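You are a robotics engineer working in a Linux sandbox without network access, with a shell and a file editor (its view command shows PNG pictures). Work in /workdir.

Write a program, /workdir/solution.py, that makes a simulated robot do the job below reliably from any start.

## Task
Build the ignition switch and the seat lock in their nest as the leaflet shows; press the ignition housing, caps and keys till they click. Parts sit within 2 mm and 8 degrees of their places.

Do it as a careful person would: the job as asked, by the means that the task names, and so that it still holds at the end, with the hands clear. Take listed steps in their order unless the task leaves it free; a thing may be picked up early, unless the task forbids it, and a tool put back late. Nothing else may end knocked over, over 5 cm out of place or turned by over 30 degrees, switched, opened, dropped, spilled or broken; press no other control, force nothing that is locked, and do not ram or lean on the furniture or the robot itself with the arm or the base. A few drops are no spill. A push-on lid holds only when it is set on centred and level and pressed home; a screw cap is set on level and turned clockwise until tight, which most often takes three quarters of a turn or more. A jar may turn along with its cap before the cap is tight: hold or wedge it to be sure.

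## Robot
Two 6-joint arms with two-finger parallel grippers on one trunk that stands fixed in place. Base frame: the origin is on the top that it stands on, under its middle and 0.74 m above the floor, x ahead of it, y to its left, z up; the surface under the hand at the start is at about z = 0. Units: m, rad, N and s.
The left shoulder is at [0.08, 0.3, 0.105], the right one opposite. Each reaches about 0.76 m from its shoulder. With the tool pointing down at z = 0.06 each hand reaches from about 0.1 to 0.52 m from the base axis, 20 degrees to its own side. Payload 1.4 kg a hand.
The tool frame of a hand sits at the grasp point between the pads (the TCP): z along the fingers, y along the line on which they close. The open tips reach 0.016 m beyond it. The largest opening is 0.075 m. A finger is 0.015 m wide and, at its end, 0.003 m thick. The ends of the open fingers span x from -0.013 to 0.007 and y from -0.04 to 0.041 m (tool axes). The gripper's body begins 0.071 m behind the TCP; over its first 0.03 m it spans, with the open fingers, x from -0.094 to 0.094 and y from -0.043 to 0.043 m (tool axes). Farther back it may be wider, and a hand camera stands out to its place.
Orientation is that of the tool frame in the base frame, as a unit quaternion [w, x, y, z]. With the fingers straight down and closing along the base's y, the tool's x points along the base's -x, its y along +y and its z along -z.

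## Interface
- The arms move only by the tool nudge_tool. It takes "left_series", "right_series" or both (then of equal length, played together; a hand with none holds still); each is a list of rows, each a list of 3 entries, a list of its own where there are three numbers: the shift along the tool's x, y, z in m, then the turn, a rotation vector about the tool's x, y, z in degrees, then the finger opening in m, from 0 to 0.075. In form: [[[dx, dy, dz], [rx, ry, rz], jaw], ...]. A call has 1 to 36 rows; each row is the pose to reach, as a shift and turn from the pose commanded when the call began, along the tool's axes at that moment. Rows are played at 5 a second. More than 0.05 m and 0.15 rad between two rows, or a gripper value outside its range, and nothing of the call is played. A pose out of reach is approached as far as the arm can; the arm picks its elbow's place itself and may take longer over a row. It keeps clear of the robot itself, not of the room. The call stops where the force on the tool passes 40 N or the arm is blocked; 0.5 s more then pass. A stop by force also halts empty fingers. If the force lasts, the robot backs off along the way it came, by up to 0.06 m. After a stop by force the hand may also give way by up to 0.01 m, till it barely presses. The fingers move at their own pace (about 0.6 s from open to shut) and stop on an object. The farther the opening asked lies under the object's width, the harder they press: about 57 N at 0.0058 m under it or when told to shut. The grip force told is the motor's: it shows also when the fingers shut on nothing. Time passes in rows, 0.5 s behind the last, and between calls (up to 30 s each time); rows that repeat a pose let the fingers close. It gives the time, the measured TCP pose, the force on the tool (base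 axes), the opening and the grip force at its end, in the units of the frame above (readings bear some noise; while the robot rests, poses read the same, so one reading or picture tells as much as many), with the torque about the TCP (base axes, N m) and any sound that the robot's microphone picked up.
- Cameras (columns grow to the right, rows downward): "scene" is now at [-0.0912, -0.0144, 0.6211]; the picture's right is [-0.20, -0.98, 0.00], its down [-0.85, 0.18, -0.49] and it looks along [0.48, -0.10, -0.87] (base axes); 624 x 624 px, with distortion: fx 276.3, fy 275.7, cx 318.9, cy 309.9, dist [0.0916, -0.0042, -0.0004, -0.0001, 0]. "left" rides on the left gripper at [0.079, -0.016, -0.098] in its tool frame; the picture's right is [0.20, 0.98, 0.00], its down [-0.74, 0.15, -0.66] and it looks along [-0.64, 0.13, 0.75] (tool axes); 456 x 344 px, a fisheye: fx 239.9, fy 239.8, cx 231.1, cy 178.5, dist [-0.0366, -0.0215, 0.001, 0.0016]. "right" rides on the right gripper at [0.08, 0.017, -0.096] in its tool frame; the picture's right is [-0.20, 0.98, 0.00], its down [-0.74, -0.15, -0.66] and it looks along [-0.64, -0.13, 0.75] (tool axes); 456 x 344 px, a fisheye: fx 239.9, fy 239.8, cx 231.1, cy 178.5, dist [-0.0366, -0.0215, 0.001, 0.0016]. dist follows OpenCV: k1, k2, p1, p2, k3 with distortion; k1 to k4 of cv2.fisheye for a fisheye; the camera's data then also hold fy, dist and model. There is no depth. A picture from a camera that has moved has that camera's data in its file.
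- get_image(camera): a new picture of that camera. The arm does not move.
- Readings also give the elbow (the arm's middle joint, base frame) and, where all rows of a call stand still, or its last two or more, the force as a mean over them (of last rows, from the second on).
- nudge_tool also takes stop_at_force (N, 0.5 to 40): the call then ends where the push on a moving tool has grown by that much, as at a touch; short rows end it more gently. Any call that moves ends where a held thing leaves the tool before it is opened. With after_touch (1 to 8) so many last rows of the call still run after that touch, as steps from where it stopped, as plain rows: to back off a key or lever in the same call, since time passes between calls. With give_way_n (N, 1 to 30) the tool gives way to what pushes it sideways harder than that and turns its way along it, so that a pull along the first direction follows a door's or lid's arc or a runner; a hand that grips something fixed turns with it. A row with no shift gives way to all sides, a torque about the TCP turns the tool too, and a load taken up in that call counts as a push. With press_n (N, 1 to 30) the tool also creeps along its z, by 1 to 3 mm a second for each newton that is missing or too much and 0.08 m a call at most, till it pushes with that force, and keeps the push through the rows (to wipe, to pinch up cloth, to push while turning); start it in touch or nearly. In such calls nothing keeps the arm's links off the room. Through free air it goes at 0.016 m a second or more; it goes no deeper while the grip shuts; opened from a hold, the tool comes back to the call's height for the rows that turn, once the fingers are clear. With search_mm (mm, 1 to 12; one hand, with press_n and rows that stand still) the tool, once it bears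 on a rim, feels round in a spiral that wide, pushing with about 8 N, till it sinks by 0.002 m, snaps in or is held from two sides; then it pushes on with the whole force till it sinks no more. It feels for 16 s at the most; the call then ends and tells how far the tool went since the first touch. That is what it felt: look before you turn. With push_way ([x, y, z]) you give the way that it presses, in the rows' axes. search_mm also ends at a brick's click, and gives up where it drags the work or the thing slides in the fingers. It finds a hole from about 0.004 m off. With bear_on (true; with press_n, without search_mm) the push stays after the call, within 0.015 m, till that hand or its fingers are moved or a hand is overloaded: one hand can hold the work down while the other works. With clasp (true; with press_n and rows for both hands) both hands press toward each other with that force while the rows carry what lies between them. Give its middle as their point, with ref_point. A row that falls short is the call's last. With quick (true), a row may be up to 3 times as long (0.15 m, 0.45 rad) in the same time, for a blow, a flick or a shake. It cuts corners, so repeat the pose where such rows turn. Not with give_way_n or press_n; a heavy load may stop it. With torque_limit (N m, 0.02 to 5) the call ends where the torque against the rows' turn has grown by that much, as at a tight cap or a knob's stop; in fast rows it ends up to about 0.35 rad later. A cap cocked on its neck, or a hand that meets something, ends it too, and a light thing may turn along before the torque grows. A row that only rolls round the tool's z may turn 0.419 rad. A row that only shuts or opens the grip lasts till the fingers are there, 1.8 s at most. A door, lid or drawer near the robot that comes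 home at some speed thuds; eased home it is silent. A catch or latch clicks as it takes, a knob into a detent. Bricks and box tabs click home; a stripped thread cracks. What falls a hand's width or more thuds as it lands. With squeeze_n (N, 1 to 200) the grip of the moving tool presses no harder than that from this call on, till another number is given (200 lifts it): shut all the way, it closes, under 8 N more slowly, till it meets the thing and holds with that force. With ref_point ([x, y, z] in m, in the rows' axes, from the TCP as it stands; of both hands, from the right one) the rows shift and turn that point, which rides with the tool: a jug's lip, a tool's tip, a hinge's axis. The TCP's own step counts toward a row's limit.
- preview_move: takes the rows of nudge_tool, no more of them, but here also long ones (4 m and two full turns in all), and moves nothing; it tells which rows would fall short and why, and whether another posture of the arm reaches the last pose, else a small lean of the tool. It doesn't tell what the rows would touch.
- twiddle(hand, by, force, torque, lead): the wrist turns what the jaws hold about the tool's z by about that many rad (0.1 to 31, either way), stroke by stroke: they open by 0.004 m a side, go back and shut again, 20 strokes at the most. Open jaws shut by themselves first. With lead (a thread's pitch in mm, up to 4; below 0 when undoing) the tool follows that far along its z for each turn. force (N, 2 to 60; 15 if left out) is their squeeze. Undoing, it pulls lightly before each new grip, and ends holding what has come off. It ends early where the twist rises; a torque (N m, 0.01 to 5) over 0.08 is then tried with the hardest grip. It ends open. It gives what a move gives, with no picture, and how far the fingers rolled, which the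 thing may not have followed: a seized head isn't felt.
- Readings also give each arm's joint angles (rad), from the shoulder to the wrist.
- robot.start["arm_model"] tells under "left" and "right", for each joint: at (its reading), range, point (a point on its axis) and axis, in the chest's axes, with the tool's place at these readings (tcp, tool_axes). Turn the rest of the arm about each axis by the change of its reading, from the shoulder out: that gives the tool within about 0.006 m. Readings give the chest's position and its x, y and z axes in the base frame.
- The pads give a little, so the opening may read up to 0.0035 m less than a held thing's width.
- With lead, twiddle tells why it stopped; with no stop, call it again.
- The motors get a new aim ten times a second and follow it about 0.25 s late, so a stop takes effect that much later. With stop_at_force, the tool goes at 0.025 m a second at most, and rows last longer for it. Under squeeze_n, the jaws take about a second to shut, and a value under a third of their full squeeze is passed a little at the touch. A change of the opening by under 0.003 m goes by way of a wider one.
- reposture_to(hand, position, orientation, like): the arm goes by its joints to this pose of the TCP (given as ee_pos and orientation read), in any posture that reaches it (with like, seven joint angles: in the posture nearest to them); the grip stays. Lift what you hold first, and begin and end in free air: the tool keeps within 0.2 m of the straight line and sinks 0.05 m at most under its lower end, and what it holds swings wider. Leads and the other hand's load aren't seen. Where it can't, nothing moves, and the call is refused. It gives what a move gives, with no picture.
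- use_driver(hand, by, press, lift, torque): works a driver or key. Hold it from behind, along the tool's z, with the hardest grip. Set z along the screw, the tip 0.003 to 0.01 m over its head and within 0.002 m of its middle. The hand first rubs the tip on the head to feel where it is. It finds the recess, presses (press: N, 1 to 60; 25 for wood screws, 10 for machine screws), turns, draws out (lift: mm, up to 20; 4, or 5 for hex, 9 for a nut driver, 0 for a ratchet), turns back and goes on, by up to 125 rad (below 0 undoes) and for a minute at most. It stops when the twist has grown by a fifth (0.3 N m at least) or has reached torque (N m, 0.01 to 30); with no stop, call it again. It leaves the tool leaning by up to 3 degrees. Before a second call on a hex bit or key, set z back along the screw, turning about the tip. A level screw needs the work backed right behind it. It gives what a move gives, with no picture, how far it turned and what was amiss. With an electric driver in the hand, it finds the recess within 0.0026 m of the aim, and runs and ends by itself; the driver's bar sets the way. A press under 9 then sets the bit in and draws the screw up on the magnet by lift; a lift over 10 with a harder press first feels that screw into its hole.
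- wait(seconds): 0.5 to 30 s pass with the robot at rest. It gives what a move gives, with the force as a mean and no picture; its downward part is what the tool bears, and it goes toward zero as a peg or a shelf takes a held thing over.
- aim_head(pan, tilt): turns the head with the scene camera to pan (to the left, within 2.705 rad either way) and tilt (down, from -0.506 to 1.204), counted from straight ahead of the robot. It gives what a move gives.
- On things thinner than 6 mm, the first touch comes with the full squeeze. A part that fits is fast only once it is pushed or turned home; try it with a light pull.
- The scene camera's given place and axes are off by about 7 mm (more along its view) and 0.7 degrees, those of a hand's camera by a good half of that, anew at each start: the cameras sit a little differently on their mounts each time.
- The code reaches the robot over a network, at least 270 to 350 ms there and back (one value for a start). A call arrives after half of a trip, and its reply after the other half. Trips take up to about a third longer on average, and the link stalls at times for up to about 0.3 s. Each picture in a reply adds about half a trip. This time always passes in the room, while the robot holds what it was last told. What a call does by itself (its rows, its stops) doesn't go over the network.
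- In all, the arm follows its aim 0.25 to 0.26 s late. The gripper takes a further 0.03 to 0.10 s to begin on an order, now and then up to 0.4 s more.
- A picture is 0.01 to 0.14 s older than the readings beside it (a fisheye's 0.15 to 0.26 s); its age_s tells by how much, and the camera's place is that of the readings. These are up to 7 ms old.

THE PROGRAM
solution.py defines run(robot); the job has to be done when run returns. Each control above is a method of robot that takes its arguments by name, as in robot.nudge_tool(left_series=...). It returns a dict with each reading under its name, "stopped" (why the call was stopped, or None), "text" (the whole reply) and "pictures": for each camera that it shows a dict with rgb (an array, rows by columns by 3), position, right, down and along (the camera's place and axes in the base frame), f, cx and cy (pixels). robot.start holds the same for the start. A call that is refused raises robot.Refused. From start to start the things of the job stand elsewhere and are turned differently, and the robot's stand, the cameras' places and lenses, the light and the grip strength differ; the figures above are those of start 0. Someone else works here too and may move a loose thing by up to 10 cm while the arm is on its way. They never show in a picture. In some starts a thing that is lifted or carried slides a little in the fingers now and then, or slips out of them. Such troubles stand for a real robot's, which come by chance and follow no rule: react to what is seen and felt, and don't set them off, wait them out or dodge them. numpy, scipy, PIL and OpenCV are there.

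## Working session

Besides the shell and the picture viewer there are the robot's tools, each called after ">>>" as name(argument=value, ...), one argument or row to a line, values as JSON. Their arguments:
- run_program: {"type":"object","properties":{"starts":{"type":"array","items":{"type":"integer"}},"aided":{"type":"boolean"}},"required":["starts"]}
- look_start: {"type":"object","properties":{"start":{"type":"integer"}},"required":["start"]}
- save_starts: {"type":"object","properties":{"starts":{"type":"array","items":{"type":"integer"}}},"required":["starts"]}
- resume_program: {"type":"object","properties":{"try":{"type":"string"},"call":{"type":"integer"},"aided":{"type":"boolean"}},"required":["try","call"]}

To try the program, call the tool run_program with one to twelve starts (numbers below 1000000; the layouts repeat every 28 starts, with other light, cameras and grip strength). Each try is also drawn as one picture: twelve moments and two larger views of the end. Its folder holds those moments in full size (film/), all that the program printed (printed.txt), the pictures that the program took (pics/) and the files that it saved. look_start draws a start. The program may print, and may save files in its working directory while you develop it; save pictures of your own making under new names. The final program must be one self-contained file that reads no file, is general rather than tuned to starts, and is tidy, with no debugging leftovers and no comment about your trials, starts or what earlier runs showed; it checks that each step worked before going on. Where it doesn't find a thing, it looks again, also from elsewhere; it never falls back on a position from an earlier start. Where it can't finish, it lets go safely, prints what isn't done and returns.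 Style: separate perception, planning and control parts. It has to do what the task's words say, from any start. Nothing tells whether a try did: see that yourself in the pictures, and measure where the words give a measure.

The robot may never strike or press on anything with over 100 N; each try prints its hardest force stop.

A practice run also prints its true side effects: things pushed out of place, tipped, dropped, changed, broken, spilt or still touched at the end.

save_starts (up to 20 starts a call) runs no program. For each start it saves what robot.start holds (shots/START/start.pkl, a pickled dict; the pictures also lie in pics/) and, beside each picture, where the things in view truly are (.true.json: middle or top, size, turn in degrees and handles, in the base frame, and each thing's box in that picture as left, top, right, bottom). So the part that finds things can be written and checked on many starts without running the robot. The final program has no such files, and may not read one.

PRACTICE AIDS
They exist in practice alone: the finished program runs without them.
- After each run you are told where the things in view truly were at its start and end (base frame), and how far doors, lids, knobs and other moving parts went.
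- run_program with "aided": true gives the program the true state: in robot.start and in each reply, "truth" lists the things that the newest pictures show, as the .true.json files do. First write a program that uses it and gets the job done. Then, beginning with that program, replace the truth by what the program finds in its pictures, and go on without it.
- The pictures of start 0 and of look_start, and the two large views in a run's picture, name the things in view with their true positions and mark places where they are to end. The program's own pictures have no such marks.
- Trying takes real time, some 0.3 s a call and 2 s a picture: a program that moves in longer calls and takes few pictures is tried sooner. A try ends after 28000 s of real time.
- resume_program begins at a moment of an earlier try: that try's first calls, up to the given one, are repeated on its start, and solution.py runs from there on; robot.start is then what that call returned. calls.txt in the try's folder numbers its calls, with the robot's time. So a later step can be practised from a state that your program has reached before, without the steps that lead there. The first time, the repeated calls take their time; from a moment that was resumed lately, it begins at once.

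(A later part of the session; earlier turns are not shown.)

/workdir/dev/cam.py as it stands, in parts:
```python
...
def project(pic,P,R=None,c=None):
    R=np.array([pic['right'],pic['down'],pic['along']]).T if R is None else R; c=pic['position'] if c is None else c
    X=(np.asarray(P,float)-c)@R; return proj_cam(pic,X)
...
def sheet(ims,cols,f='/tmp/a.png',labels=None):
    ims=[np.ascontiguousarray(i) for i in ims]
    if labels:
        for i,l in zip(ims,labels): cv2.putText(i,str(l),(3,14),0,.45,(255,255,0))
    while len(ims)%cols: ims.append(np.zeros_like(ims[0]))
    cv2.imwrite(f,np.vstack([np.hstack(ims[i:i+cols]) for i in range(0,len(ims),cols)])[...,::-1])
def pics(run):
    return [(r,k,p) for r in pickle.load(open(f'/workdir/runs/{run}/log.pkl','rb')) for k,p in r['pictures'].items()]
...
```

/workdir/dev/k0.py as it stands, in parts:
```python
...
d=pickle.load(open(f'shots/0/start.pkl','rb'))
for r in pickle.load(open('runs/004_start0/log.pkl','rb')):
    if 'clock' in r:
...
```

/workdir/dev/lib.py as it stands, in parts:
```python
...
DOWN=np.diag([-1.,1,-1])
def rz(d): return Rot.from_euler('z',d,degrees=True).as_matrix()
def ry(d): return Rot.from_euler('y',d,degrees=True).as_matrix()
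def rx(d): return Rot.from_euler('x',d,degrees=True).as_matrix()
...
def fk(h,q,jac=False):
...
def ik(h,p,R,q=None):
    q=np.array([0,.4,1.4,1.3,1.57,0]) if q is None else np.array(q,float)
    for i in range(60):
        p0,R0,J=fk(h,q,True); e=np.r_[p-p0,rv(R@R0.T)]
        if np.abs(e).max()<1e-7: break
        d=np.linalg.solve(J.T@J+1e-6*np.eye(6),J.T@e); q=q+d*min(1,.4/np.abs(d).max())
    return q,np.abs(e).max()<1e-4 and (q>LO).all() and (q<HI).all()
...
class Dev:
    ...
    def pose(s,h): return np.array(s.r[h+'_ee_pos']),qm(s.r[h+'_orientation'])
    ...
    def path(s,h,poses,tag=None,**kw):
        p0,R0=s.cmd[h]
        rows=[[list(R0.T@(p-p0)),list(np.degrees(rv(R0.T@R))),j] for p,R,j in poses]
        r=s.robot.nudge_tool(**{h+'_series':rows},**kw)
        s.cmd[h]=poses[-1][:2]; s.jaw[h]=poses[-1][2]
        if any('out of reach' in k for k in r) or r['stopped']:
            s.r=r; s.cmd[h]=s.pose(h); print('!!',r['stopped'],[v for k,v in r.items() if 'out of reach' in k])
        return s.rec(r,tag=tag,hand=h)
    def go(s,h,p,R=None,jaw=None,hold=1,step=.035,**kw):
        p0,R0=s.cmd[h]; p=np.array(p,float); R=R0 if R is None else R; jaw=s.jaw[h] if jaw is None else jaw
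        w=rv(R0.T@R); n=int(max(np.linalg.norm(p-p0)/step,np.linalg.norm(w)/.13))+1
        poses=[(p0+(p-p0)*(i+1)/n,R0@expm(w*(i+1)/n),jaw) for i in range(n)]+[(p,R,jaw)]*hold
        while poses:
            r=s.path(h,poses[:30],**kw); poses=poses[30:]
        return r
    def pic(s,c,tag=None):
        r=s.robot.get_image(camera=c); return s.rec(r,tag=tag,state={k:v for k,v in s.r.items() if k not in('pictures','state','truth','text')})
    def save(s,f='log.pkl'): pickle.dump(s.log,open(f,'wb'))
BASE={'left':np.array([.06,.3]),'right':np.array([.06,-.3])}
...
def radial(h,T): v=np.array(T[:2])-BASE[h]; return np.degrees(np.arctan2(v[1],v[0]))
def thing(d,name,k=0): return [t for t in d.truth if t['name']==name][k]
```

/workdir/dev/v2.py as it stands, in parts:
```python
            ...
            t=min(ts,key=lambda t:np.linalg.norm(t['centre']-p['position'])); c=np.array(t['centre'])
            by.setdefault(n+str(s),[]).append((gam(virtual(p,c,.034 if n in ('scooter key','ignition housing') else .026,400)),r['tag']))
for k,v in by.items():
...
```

View /tmp/a.png

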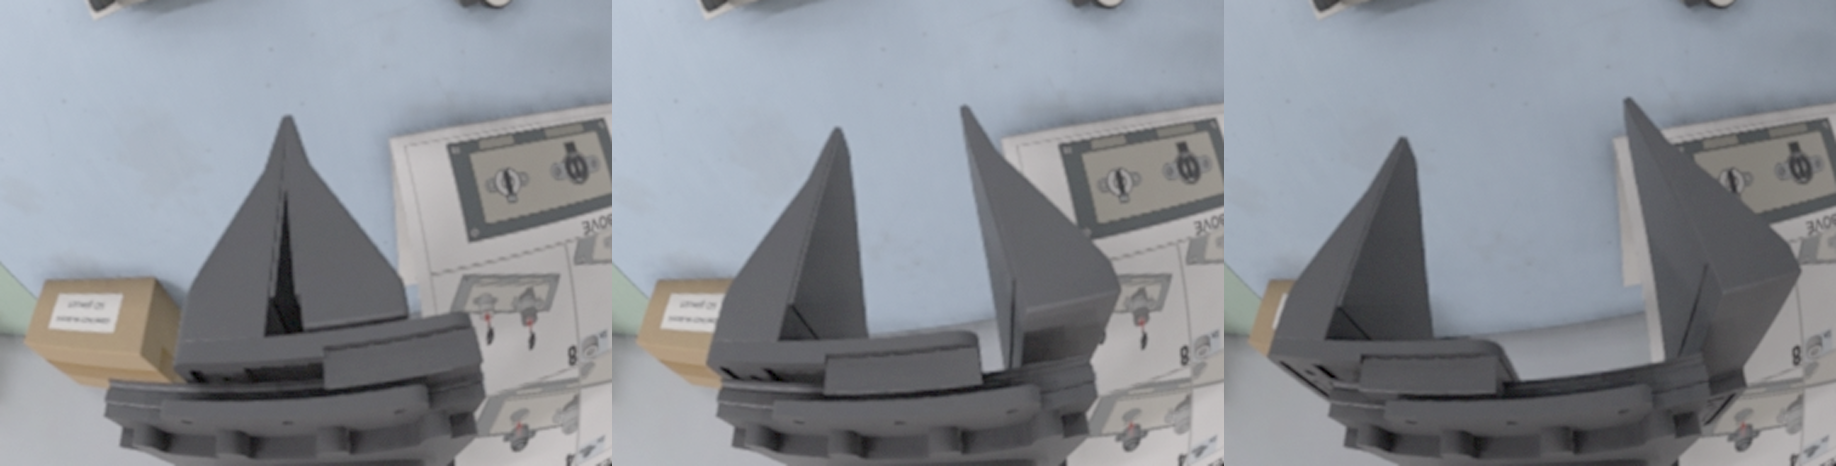

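View /tmp/b.png

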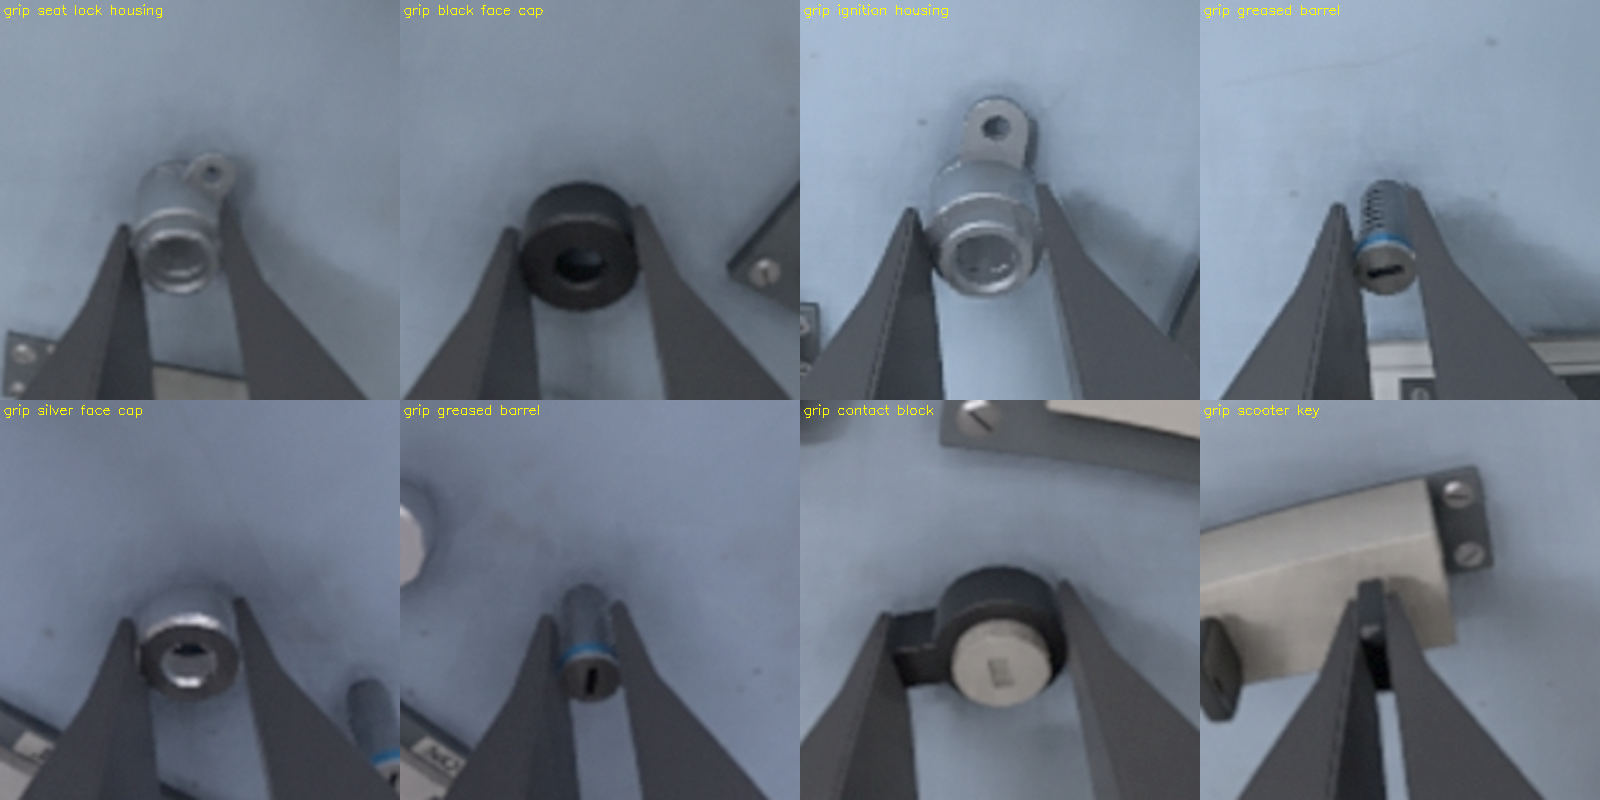

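```bash
cd /workdir/dev; cat > core0.py <<'EOF'
import numpy as np, cv2
from collections import namedtuple
from scipy.spatial.transform import Rotation
MM=1e-3
def rotation(w): return Rotation.from_rotvec(w).as_matrix()
def rotvec(R): return Rotation.from_matrix(R).as_rotvec()
def frame(R=np.eye(3),p=(0,0,0)):
    T=np.eye(4); T[:3,:3]=R; T[:3,3]=p; return T
def inverse(T): return frame(T[:3,:3].T,-T[:3,:3].T@T[:3,3])
def apply(T,P): return P@T[:3,:3].T+T[:3,3]
def unit(v): return v/np.linalg.norm(v,axis=-1,keepdims=True)
def twist(d): return frame(rotation(d[3:]),d[:3])
Solid=namedtuple('Solid','round x y a b z0 z1 top side cut')
def cyl(r,z0,z1,top,side=None,x=0,y=0,cut=False): return Solid(True,x*MM,y*MM,r*MM,r*MM,z0*MM,z1*MM,top,side or top,cut)
def box(a,b,z0,z1,top,side=None,x=0,y=0,cut=False): return Solid(False,x*MM,y*MM,a*MM,b*MM,z0*MM,z1*MM,top,side or top,cut)
class Shape:
    def __init__(self,solids,step=1.2*MM):
        self.solids=solids; self.step=step
        self.cut=np.array([s.cut for s in solids])
        self.paint=[p for s in solids for p in (s.top,s.side)]
    def cast(self,eye,rays):
        rays=np.where(np.abs(rays)<1e-9,1e-9,rays); dx,dy,dz=rays.T
        ins,outs,fin,fout=[],[],[],[]
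        for s in self.solids:
            ox,oy=eye[0]-s.x,eye[1]-s.y
            if s.round:
                a=dx*dx+dy*dy; b=(ox*dx+oy*dy)/a; disc=b*b-(ox*ox+oy*oy-s.a*s.a)/a
                h=np.where(disc>0,np.sqrt(np.abs(disc)),-1.); t0,t1=-b-h,-b+h
            else:
                hx,hy=s.a/np.abs(dx),s.b/np.abs(dy)
                t0=np.maximum(-ox/dx-hx,-oy/dy-hy); t1=np.minimum(-ox/dx+hx,-oy/dy+hy)
            m,h=((s.z0+s.z1)/2-eye[2])/dz,((s.z1-s.z0)/2+(1e-6 if s.cut else 0))/np.abs(dz)
            fin.append(t0>m-h); fout.append(t1<m+h); ins.append(np.maximum(t0,m-h)); outs.append(np.minimum(t1,m+h))
        ins,outs=np.array(ins),np.array(outs); c=self.cut
        t=np.where(c[:,None],outs,ins); side=np.where(c[:,None],fout,fin)
        within=(t[:,None]+1e-8>ins)&(t[:,None]+1e-8<outs)
        t=np.where((ins<outs)&(t>0)&within[:,~c].any(1)&~within[:,c].any(1),t,np.inf)
        k=t.argmin(0); i=np.arange(len(k)); depth=t[k,i]
        return depth,np.where(np.isfinite(depth),2*k+side[k,i],-1)
    def outlines(self,eye,counts=None):
        P,T,K=[],[],[]; N=[]
        for k,s in enumerate(self.solids):
            n=counts[k] if counts else (max(8,int(2*np.pi*s.a/self.step)),max(2,int(2*s.a/self.step)),max(2,int(2*s.b/self.step)),int((s.z1-s.z0)/self.step)); N.append(n)
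            if s.round:
                a=np.arange(n[0])*2*np.pi/n[0]; p=s.a*np.c_[np.cos(a),np.sin(a)]; t=np.c_[-np.sin(a),np.cos(a)]
                v=eye[:2]-[s.x,s.y]; a=np.arctan2(v[1],v[0])+np.array([-1,1])*np.arccos(min(1,s.a/np.hypot(*v))); posts=s.a*np.c_[np.cos(a),np.sin(a)]
                if s.cut: posts=posts[:0]
            else:
                u=((np.arange(n[1])+.5)/n[1]*2-1)*s.a; v=((np.arange(n[2])+.5)/n[2]*2-1)*s.b
                p=np.vstack([np.c_[u,0*u+s.b],np.c_[u,0*u-s.b],np.c_[0*v+s.a,v],np.c_[0*v-s.a,v]]); t=np.repeat([[1.,0],[0,1]],[2*n[1],2*n[2]],0)
                posts=np.array([[1,1],[1,-1],[-1,1],[-1,-1]])*[s.a,s.b]
            for j,z in enumerate((s.z1,s.z0) if s.z1-s.z0>.3*MM else (s.z1,)):
                P.append(np.c_[p+[s.x,s.y],np.full(len(p),z)]); T.append(np.c_[t,np.zeros(len(t))]); K.append(np.full(len(p),3*k+j))
            z=s.z0+(np.arange(n[3])+.5)/max(n[3],1)*(s.z1-s.z0)
            for q in posts:
                P.append(np.c_[0*z+q[0]+s.x,0*z+q[1]+s.y,z]); T.append(np.c_[0*z,0*z,0*z+1]); K.append(np.full(len(z),3*k+2))
        self.counts=N
        return np.vstack(P),np.vstack(T),np.concatenate(K)
    def edges(self,eye):
        P,T,K=self.outlines(eye); v=P-eye; dist=np.linalg.norm(v,axis=1); across=unit(np.cross(v,T)+1e-12)*.05*MM
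        d,f=self.cast(eye,unit(np.vstack([v-across,v+across]))); d=d.reshape(2,-1); f=f.reshape(2,-1)
        name=np.array(self.paint+['mat'])[f]
        with np.errstate(invalid='ignore'):
            keep=(np.abs(d.min(0)-dist)<.4*MM)&((name[0]!=name[1])|(np.abs(d[0]-d[1])>1.5*MM))
        return P[keep],T[keep],K[keep],name[:,keep],np.nonzero(keep)[0]
class View:
    def __init__(self,pic):
        self.pic=pic; self.rgb=pic['rgb'].astype(np.float32)
        U,_,Vt=np.linalg.svd(np.array([pic['right'],pic['down'],pic['along']]).T)
        self.pose=frame(U@Vt,pic['position']); self.f=np.array([pic['f'],pic['fy']]); self.c=np.array([pic['cx'],pic['cy']])
        k=pic['dist']; t=np.linspace(0,1.25 if pic['model']=='fisheye' else 1.1,1000)
        if pic['model']=='fisheye': self.table=t,t*np.polyval([k[3],k[2],k[1],k[0],1],t*t)
        else: r=np.tan(t); self.table=t,r*np.polyval([k[4],k[1],k[0],1],r*r)
        self.valid=np.ones(self.rgb.shape[:2],bool)
        if pic['model']=='fisheye':
            self.valid=cv2.erode((self.rgb.max(2)>0).astype(np.uint8),np.ones((7,7)))>0
    def project(self,X):
        r=np.hypot(X[...,0],X[...,1])+1e-12
        return X[...,:2]*(np.interp(np.arctan2(r,X[...,2]),*self.table,right=9)/r)[...,None]*self.f+self.c
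    def rays(self,uv):
        xy=(uv-self.c)/self.f; r=np.hypot(xy[...,0],xy[...,1])+1e-12; t=np.interp(r,*self.table[::-1])
        return np.concatenate([xy*(np.sin(t)/r)[...,None],np.cos(t)[...,None]],-1)
def sample(im,uv,mode=cv2.INTER_LINEAR):
    s=uv.shape[:-1]; m=uv.reshape(s[0],-1,2).astype(np.float32)
    return cv2.remap(im,m,None,mode).reshape(s+im.shape[2:])
def normals(view,X,Tc):
    uv=view.project(X); across=unit(np.cross(X,Tc)+1e-12)
    t=unit(view.project(X+Tc*1e-4)-uv+1e-12); n=np.c_[-t[:,1],t[:,0]]
    return uv,n*np.sign(((view.project(X+across*1e-4)-uv)*n).sum(1))[:,None]
def measure(view,uv,n,reach,sign,image=None):
    s=np.arange(-reach-1.5,reach+1.51,.5); t=np.c_[-n[:,1],n[:,0]]
    pts=uv[:,None,None]+s[:,None,None]*n[:,None,None]+np.array([-1,0,1])[:,None]*t[:,None,None]
    prof=sample(view.rgb if image is None else image,pts,cv2.INTER_CUBIC).mean(2)
    g=(prof[:,2:]-prof[:,:-2]); s=s[1:-1]
    G=np.where(sign[:,None]==0,np.linalg.norm(g,axis=2)/3**.5,g.mean(2)*sign[:,None])
    peak=(G[:,1:-1]>=G[:,2:])&(G[:,1:-1]>G[:,:-2])
    k=(np.where(peak,G[:,1:-1],0)*np.exp(-.5*(s[1:-1]/(.8*reach))**2)).argmax(1)+1; i=np.arange(len(k))
    a,b,c=G[i,k-1],G[i,k],G[i,k+1]; ok=peak[i,k-1]&(b>0)
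    off=s[k]+.25*(a-c)/np.minimum(a-2*b+c,-1e-6)
    ok&=sample(view.valid.astype(np.float32),uv[:,None]+np.array([-1,0,1])[:,None]*n[:,None]*1.5).min(1)>.99
    return np.where(ok,off,0),np.where(ok,b,0)
def overlay(view,T,shape,scale=4,pad=14,im=None):
    P,Tn,K,name,_=shape.edges(inverse(T)[:3,3]); uv=view.project(apply(T,P))
    lo=np.clip(uv.min(0)-pad,0,None).astype(int); hi=(uv.max(0)+pad).astype(int)
    im=(255*(view.rgb[lo[1]:hi[1],lo[0]:hi[0]]/255)**.7).astype(np.uint8); im=cv2.resize(im,None,fx=scale,fy=scale,interpolation=cv2.INTER_CUBIC)
    for p in (uv-lo+.5)*scale-.5: cv2.circle(im,tuple((p*16).round().astype(int)),12,(255,0,0),-1,cv2.LINE_AA,4)
    return im
def fitin(im,w,h):
    s=min(w/im.shape[1],h/im.shape[0]); im=cv2.resize(im,None,fx=s,fy=s,interpolation=cv2.INTER_AREA if s<1 else cv2.INTER_CUBIC)[:h,:w]
    o=np.zeros((h,w,3),np.uint8); o[:im.shape[0],:im.shape[1]]=im; return o
EOF
cat > nestba.py <<'EOF'
from core0 import *
import cam, pickle, sys
from scipy.optimize import least_squares
np.set_printoptions(precision=2,suppress=True,linewidth=170)
G=dict(bx=40,by=85,zb=3,px=30,py=70,zt=8,xi=0,yi=32,ri=14.5,tw=6,tl=23,ys=-42,rs=11,lw=4,ll=16,pin=22,rp=2.3,l1y=32,l1w=22,l2y=-42,l2w=16.5,lx=-35,lh=4,zf=3,bx0=0,sx=34,sy=79,sr=3.5,sz=4.5)
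def nest(g):
    g=type('G',(),g)
    return Shape([box(g.bx,g.by,0,g.zb,'base','baseside',x=g.bx0),box(g.px,g.py,g.zb,g.zt,'plate','wall'),
      cyl(g.ri,g.zf,g.zt,'floor','wall',x=g.xi,y=g.yi,cut=True),box(g.tl/2,g.tw,g.zf,g.zt,'floor','wall',x=g.xi-g.tl/2,y=g.yi,cut=True),
      cyl(g.rs,g.zf,g.zt,'floor','wall',x=g.xi,y=g.ys,cut=True),box(g.ll/2,g.lw,g.zf,g.zt,'floor','wall',x=g.xi+g.ll/2,y=g.ys,cut=True),
      cyl(g.rp,g.zt,26,'pin',x=g.xi,y=g.yi+g.pin),cyl(g.rp,g.zt,26,'pin',x=g.xi,y=g.yi-g.pin),
      box(g.lh,g.l1w,g.zb,g.zb+.2,'label',x=g.lx,y=g.l1y),box(g.lh,g.l2w,g.zb,g.zb+.2,'label',x=g.lx,y=g.l2y)]+
      [cyl(g.sr,g.zb,g.sz,'screw',x=a*g.sx+g.bx0,y=b*g.sy) for a in(-1,1) for b in (-1,1)],step=2*MM)
TONE=dict(mat=.55,base=.3,baseside=.25,plate=.75,wall=.55,floor=.25,pin=.7,label=.7,screw=.5)
def signs(name):
    d=np.array([TONE[n] for n in name[1]])-[TONE[n] for n in name[0]]; return np.sign(d)*(np.abs(d)>.12),np.abs(d)
def maskfingers(v):
    dark=cv2.GaussianBlur(v.rgb,(0,0),1); mat=np.median(v.rgb[10:120,100:350].reshape(-1,3),0)
    m=np.zeros(v.valid.shape,np.uint8); m[270:]=1
    for poly in FING[v.hand]: cv2.fillPoly(m,[np.array(poly)],1)
    v.valid&=cv2.dilate(m,np.ones((13,13)))==0
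R_=[[(164,150),(170,160),(182,275),(90,280),(110,230)],[(298,127),(340,175),(400,228),(370,290),(318,290),(296,135)]]
FING=dict(right=R_,left=[[(463-x,y+5) for x,y in p] for p in R_])
def coarse(v,T,sh):
    g=cv2.GaussianBlur(v.rgb.mean(2),(0,0),2); gx=cv2.Sobel(g,-1,1,0)/8*v.valid; gy=cv2.Sobel(g,-1,0,1)/8*v.valid; Gd=np.dstack([gx,gy])
    P,Tn,K,name,_=sh.edges(inverse(T)[:3,3]); s,c=signs(name); k=(c>.2); P,Tn,s=P[k][::2],Tn[k][::2],s[k][::2]; best=(-1,)
    for yaw in np.radians([-4,-2,0,2,4]):
        T1=T@frame(rotation([0,0,yaw])); X=apply(T1,P); uv,n=normals(v,X,Tn@T1[:3,:3].T)
        W=np.array([[a,b,0] for a in np.arange(-.13,.13,.01) for b in np.arange(-.13,.13,.01)]); Rs=Rotation.from_rotvec(W).as_matrix()
        d=(sample(Gd,v.project(np.einsum('hij,nj->hni',Rs,X)))*n*s[:,None]).sum(2); sc=(d/(np.abs(d)+3)).mean(1); i=sc.argmax()
        if sc[i]>best[0]: best=(sc[i],frame(Rs[i])@T1)
    return best[1]
def meas(v,T,sh,reach):
    P,Tn,K,name,idx=sh.edges(inverse(T)[:3,3]); s,c=signs(name); uv,n=normals(v,apply(T,P),Tn@T[:3,:3].T)
    off,st=measure(v,uv,n,reach,s); w=np.clip(st/12,0,1)*(c>.12)*~np.isin(K,[1,18,19,21,22])*np.where(K>=30,.3,1); k=w>.15
    return idx[k],(uv+n*off[:,None])[k],n[k],w[k],P[k],K[k]
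def refine(v,T,sh):
    for reach in (6,4,3,2,2):
        idx,uv,n,w,P,K=meas(v,T,sh,reach)
        f=lambda d:((v.project(apply(T@twist(d),P))-uv)*n).sum(1)*w
        T=T@twist(least_squares(f,np.zeros(6),loss='cauchy',f_scale=reach/6,x_scale=[1e-3]*3+[1e-2]*3).x)
    return T,np.median(np.abs(f(np.zeros(6)))),len(w)
if __name__=='__main__':
    V=[]; sh=nest(G)
    for run in ('004_start0','006_start4','006_start6','006_start12','006_start20'):
        for i,(r,k,p) in enumerate(cam.pics(run)):
            if k=='scene' or not (r.get('tag','').startswith('nest') or (run[:3]=='004' and k=='right')): continue
            key=max([t['centre'] for t in r['truth'] if t['name']=='scooter key'],key=lambda c:c[1])
            v=View(p); v.hand=k; v.run=run; maskfingers(v); v.N=frame(p=[key[0]-.043,key[1]+.223,0])
            v.T=coarse(v,inverse(v.pose)@v.N,sh); v.T,e,n=refine(v,v.T,sh); print(run,k,i,round(e,2),n)
            if e<.6: V.append(v)
    names=[k for k in G if k not in('py',)]
    for it in range(4):
        sh=nest(G); H=np.eye(len(names))*1e-2; b=np.zeros(len(names)); es=[]
        for v in V:
            v.T,e,n=refine(v,v.T,sh); es.append(e); idx,uv,n,w,P,K=meas(v,v.T,sh,2); eye=inverse(v.T)[:3,3]
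            f=lambda T,P:((v.project(apply(T,P))-uv)*n).sum(1)
            r0=f(v.T,P); w=w/np.sqrt(1+(r0/.4)**2)
            A=np.array([(f(v.T@twist(np.eye(6)[j]*1e-5),P)-r0)/1e-5 for j in range(6)]).T*w[:,None]
            B=np.array([(f(v.T,nest({**G,k:G[k]+.01}).outlines(eye,sh.counts)[0][idx])-r0)/.01 for k in names]).T*w[:,None]
            B=B-A@np.linalg.lstsq(A,B,rcond=None)[0]; H+=B.T@B; b+=B.T@(r0*w)
        d=-np.linalg.solve(H,b)
        for k,x in zip(names,d): G[k]+=x
        print(np.median(es),{k:round(float(x),2) for k,x in G.items()})
    for v in V:
        C=v.N@inverse(v.T); E=C@inverse(v.pose); tcp=v.pose[:3,3]+v.pose[:3,2]*.125
        print(v.run,v.hand,v.pose[:3,3]*1000,'dpos@tcp',(apply(E,tcp)-tcp)*1000,'drot',np.degrees(rotvec(E[:3,:3])))
    cam.sheet([fitin(overlay(v,v.T,sh),900,500) for v in (V[0],V[7],V[12],V[20])],2)
EOF
time python3 nestba.py 2>&1 | tail -48
```

```text
006_start12 right 8 0.22 441
006_start12 right 9 0.53 450
006_start12 left 18 0.21 476
006_start12 left 19 0.53 508
006_start12 left 20 0.2 226
006_start12 left 21 0.29 270
006_start20 right 9 0.07 166
006_start20 right 10 0.13 247
006_start20 right 11 0.14 224
006_start20 right 12 0.33 522
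006_start20 left 19 0.3 369
006_start20 left 20 0.51 518
0.24314606442600512 {'bx': 40.76, 'by': 86.35, 'zb': 2.92, 'px': 30.04, 'py': 70.0, 'zt': 8.41, 'xi': -0.01, 'yi': 31.88, 'ri': 14.95, 'tw': 6.29, 'tl': 23.99, 'ys': -42.08, 'rs': 11.16, 'lw': 4.27, 'll': 16.54, 'pin': 22.0, 'rp': 2.3, 'l1y': 31.97, 'l1w': 22.77, 'l2y': -41.89, 'l2w': 17.03, 'lx': -35.52, 'lh': 4.26, 'zf': 3.22, 'bx0': -0.02, 'sx': 34.56, 'sy': 80.11, 'sr': 3.5, 'sz': 3.95}
0.21131002993672393 {'bx': 41.25, 'by': 87.04, 'zb': 2.82, 'px': 30.04, 'py': 70.0, 'zt': 8.55, 'xi': -0.02, 'yi': 31.88, 'ri': 15.16, 'tw': 6.4, 'tl': 24.22, 'ys': -42.02, 'rs': 11.24, 'lw': 4.39, 'll': 17.13, 'pin': 22.0, 'rp': 2.3, 'l1y': 31.99, 'l1w': 23.1, 'l2y': -41.97, 'l2w': 17.16, 'lx': -35.78, 'lh': 4.45, 'zf': 3.26, 'bx0': -0.14, 'sx': 34.87, 'sy': 80.66, 'sr': 3.51, 'sz': 3.87}
0.15671298085053303 {'bx': 41.46, 'by': 87.34, 'zb': 2.75, 'px': 30.03, 'py': 70.0, 'zt': 8.62, 'xi': -0.03, 'yi': 31.92, 'ri': 15.26, 'tw': 6.43, 'tl': 24.32, 'ys': -42.0, 'rs': 11.28, 'lw': 4.43, 'll': 17.3, 'pin': 22.0, 'rp': 2.3, 'l1y': 32.01, 'l1w': 23.2, 'l2y': -42.01, 'l2w': 17.25, 'lx': -35.87, 'lh': 4.52, 'zf': 3.28, 'bx0': -0.15, 'sx': 35.0, 'sy': 80.89, 'sr': 3.54, 'sz': 3.84}
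0.13128210167122945 {'bx': 41.54, 'by': 87.46, 'zb': 2.72, 'px': 30.02, 'py': 70.0, 'zt': 8.66, 'xi': -0.05, 'yi': 31.94, 'ri': 15.29, 'tw': 6.44, 'tl': 24.35, 'ys': -42.02, 'rs': 11.29, 'lw': 4.45, 'll': 17.36, 'pin': 22.0, 'rp': 2.3, 'l1y': 32.01, 'l1w': 23.23, 'l2y': -42.04, 'l2w': 17.27, 'lx': -35.9, 'lh': 4.54, 'zf': 3.29, 'bx0': -0.16, 'sx': 35.05, 'sy': 81.0, 'sr': 3.56, 'sz': 3.83}
004_start0 right [208.8 -83.9 179.1] dpos@tcp [-3.24 -1.31  0.82] drot [ 0.46 -2.98 -2.19]
004_start0 right [209.3 -84.1 144.4] dpos@tcp [-3.43 -1.7   1.15] drot [ 0.52 -3.05 -2.12]
004_start0 right [208.1 -35.1 169.6] dpos@tcp [-3.49 -0.83  0.04] drot [ 0.67 -2.98 -2.2 ]
004_start0 right [211.2 -32.3 149.1] dpos@tcp [-3.97 -1.08  0.05] drot [ 0.53 -3.14 -2.12]
004_start0 right [ 210.2 -130.9  169.3] dpos@tcp [-3.19 -1.59  1.41] drot [ 0.33 -3.25 -1.95]
004_start0 right [ 207.5 -134.6  148.8] dpos@tcp [-3.3  -2.13  1.43] drot [ 0.31 -3.27 -1.93]
006_start4 right [260.6 -42.8  65.9] dpos@tcp [ -3.7  -11.44  31.75] drot [ 3.26 19.78 22.11]
006_start4 right [270.4 -33.3 127.1] dpos@tcp [ -5.65 -13.58  -6.89] drot [-4.04 -1.31 -0.64]
006_start4 right [ 256.  -127.9   66.1] dpos@tcp [ -7.53 -10.32 -10.53] drot [-3.17 -0.29 -2.01]
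006_start4 right [ 267.6 -117.8  131.9] dpos@tcp [ -7.01 -12.87  -5.28] drot [-3.89 -0.89 -0.8 ]
006_start4 left [262.9  32.4  65.3] dpos@tcp [-12.01  -4.2  -10.62] drot [ 1.7   1.52 -0.27]
006_start4 left [270.4  23.5 127.3] dpos@tcp [-10.45  -2.77  -7.72] drot [1.39 1.62 0.6 ]
006_start6 right [261.3 -35.4  67.5] dpos@tcp [-5.28 -7.49 -7.69] drot [-5.11 -3.09 -1.33]
006_start6 right [271.9 -24.1 132.2] dpos@tcp [-7.58 -8.72 -3.8 ] drot [-1.19 -1.13  2.82]
006_start6 left [257.4 126.6  66.7] dpos@tcp [-7.96 -1.33 -3.56] drot [ 3.87 -2.07 -0.65]
006_start6 left [267.6 117.8 133.6] dpos@tcp [-7.14 -2.48  0.5 ] drot [ 3.3  -1.71 -2.7 ]
006_start6 left [263.6  43.8  66.5] dpos@tcp [-6.4  -1.02 -4.63] drot [ 3.61 -2.81 -0.69]
006_start6 left [271.7  31.3 135.1] dpos@tcp [-5.69 -2.55 -1.03] drot [ 3.18 -2.11 -2.78]
006_start12 right [220.2   0.9  66.5] dpos@tcp [-0.29  1.24 -7.47] drot [-1.67 -2.48  1.93]
006_start12 right [227.9  12.8 128.6] dpos@tcp [ -0.93   0.73 -14.1 ] drot [-1.17 -1.18  2.61]
006_start12 right [213.6 -84.5  65.6] dpos@tcp [-1.33  1.37 -5.1 ] drot [-1.71 -2.47  2.18]
006_start12 right [223.4 -73.3 133.6] dpos@tcp [ -0.53  -0.34 -11.37] drot [-0.61 -1.07  2.57]
006_start12 left [215.4  83.2  66.3] dpos@tcp [-8.37 -1.9  -5.24] drot [ 1.26 -1.79 -1.17]
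006_start12 left [223.7  70.9 133.7] dpos@tcp [-7.72 -2.5  -5.45] drot [ 0.61 -1.11 -1.45]
006_start12 left [221.4  -2.7  66. ] dpos@tcp [-7.47 -1.94 -7.43] drot [ 1.38 -1.98 -1.12]
006_start12 left [228.3 -15.7 129.2] dpos@tcp [-7.15 -2.92 -8.36] drot [ 0.94 -1.11 -1.51]
006_start20 right [262.  -42.8  66.2] dpos@tcp [-12.21  -8.96   2.58] drot [ 1.92  0.48 -3.21]
006_start20 right [272.5 -32.8 133.8] dpos@tcp [-9.9 -5.9 -0.1] drot [ 0.54 -0.67 -3.94]
006_start20 right [ 254.  -128.3   67.1] dpos@tcp [ -3.63 -14.12  -3.12] drot [-1.64 -1.76 -8.53]
006_start20 right [ 268.  -118.   131.7] dpos@tcp [-9.74 -6.7   1.35] drot [ 0.96 -0.94 -3.82]
006_start20 left [261.8  34.   66.9] dpos@tcp [-5.51 -1.38 -9.5 ] drot [0.36 3.47 1.46]
006_start20 left [272.4  21.6 131.2] dpos@tcp [-5.23  0.89 -7.22] drot [0.88 2.68 3.  ]
real	1m5.561s
user	1m13.931s
sys	0m1.230s
```

View /tmp/a.png

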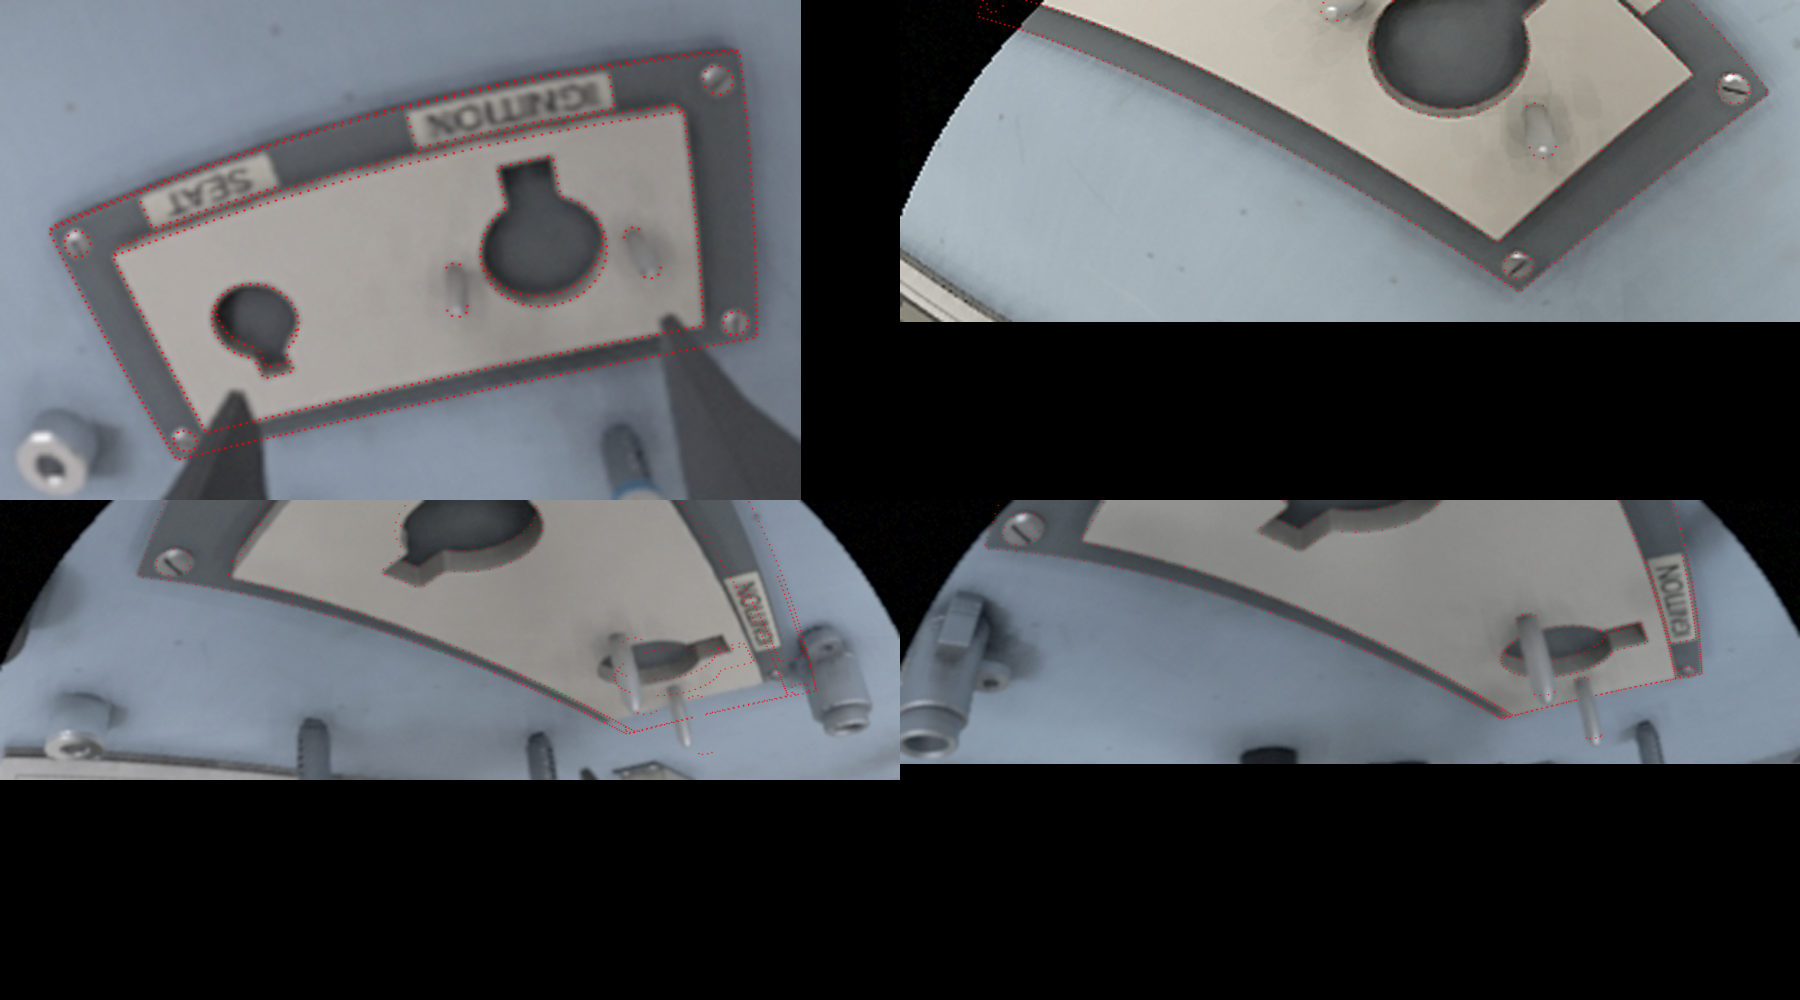

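```bash
cd /workdir
cat > solution.py <<'EOF'
import sys; sys.path.insert(0,'/workdir/dev')
from lib import *
def run(robot):
    d=Dev(robot); rng=np.random.default_rng(int(abs(d.truth[0]['centre'][0])*1000))
    T=[t for t in d.truth if t['size'][2]<0.06]
    k=max([t for t in T if t['name']=='scooter key'],key=lambda t:t['centre'][1])['centre']
    N=np.array([k[0]-.043,k[1]+.223,0]); S=np.array([k[0],k[1]+.53,0])
    leaf=thing(d,'leaflet')['centre']
    def view(h,c,z,tag,spread=70,tilt=8,ahead=(0.0,0.04)):
        for i in range(200):
            az=radial(h,c)+rng.uniform(-spread,spread)
            R=rz(az)@rx(rng.uniform(-tilt,tilt))@ry(-rng.uniform(-tilt,tilt+i*.15))@DOWN
            p=np.array([c[0],c[1],z])+rz(az)@[rng.uniform(*ahead),rng.uniform(-.015,.015),0]
            q,ok=ik(h,p,R)
            if ok and q[3]<1.5 and q[2]>.4 and p[0]<leaf[0]-.14 and np.hypot(p[0],p[1])>.15 and abs(q[0])<1.3 and ik(h,np.r_[p[:2],.1],R)[1]: break
            p=None
        if p is None: return False
        if np.linalg.norm(d.cmd[h][0][:2]-p[:2])>.06:
            if d.cmd[h][0][2]<.09: d.go(h,np.r_[d.cmd[h][0][:2],.1],hold=0)
            d.go(h,np.r_[p[:2],.1],R,hold=0)
        d.go(h,p,R,jaw=float(rng.choice([.075,.06,.045,.03,0.01])),hold=3); d.pic(h,tag=tag); return True
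    for h in ('right','left'):
        o='left' if h=='right' else 'right'
        d.go(o,[.2,.42 if o=='left' else -.42,.12],rz(30 if o=='left' else -30)@DOWN)
        for i in range(9): view(h,N+[0,rng.uniform(-.04,.04),0],rng.uniform(.06,.11),'nest',tilt=12,ahead=(-.01,.04))
        if view(h,N,.07,'nest',spread=20,tilt=2):
            p0,R0=d.cmd[h]; q0=ik(h,p0,R0)[0]
            for j in (0,3,4,5):
                for s in (1,-1):
                    q=q0.copy(); q[j]+=s*.08; d.go(h,*fk(h,q),hold=0); d.go(h,p0,R0,hold=2); d.pic(h,tag='hyst %d %d'%(j,s))
        if h=='left':
            for i in range(3): view(h,S,.08,'stand')
        for t in T:
            c=np.array(t['centre'])
            if np.linalg.norm(c[:2]-BASE[h])>np.linalg.norm(c[:2]-BASE[o]): continue
            z=t['foot_top_z'][1]
            for zz in (.105,max(.06,z+.03),max(.06,z+.03)): view(h,c,zz,t['name'],tilt=4)
        d.go(h,np.r_[d.cmd[h][0][:2],.11],hold=0)
    d.go('left',[.2,.42,.12],rz(30)@DOWN)
    robot.aim_head(pan=0,tilt=1.1); d.pic('scene',tag='scene')
    d.save()
EOF
```

```text
(no output)
```

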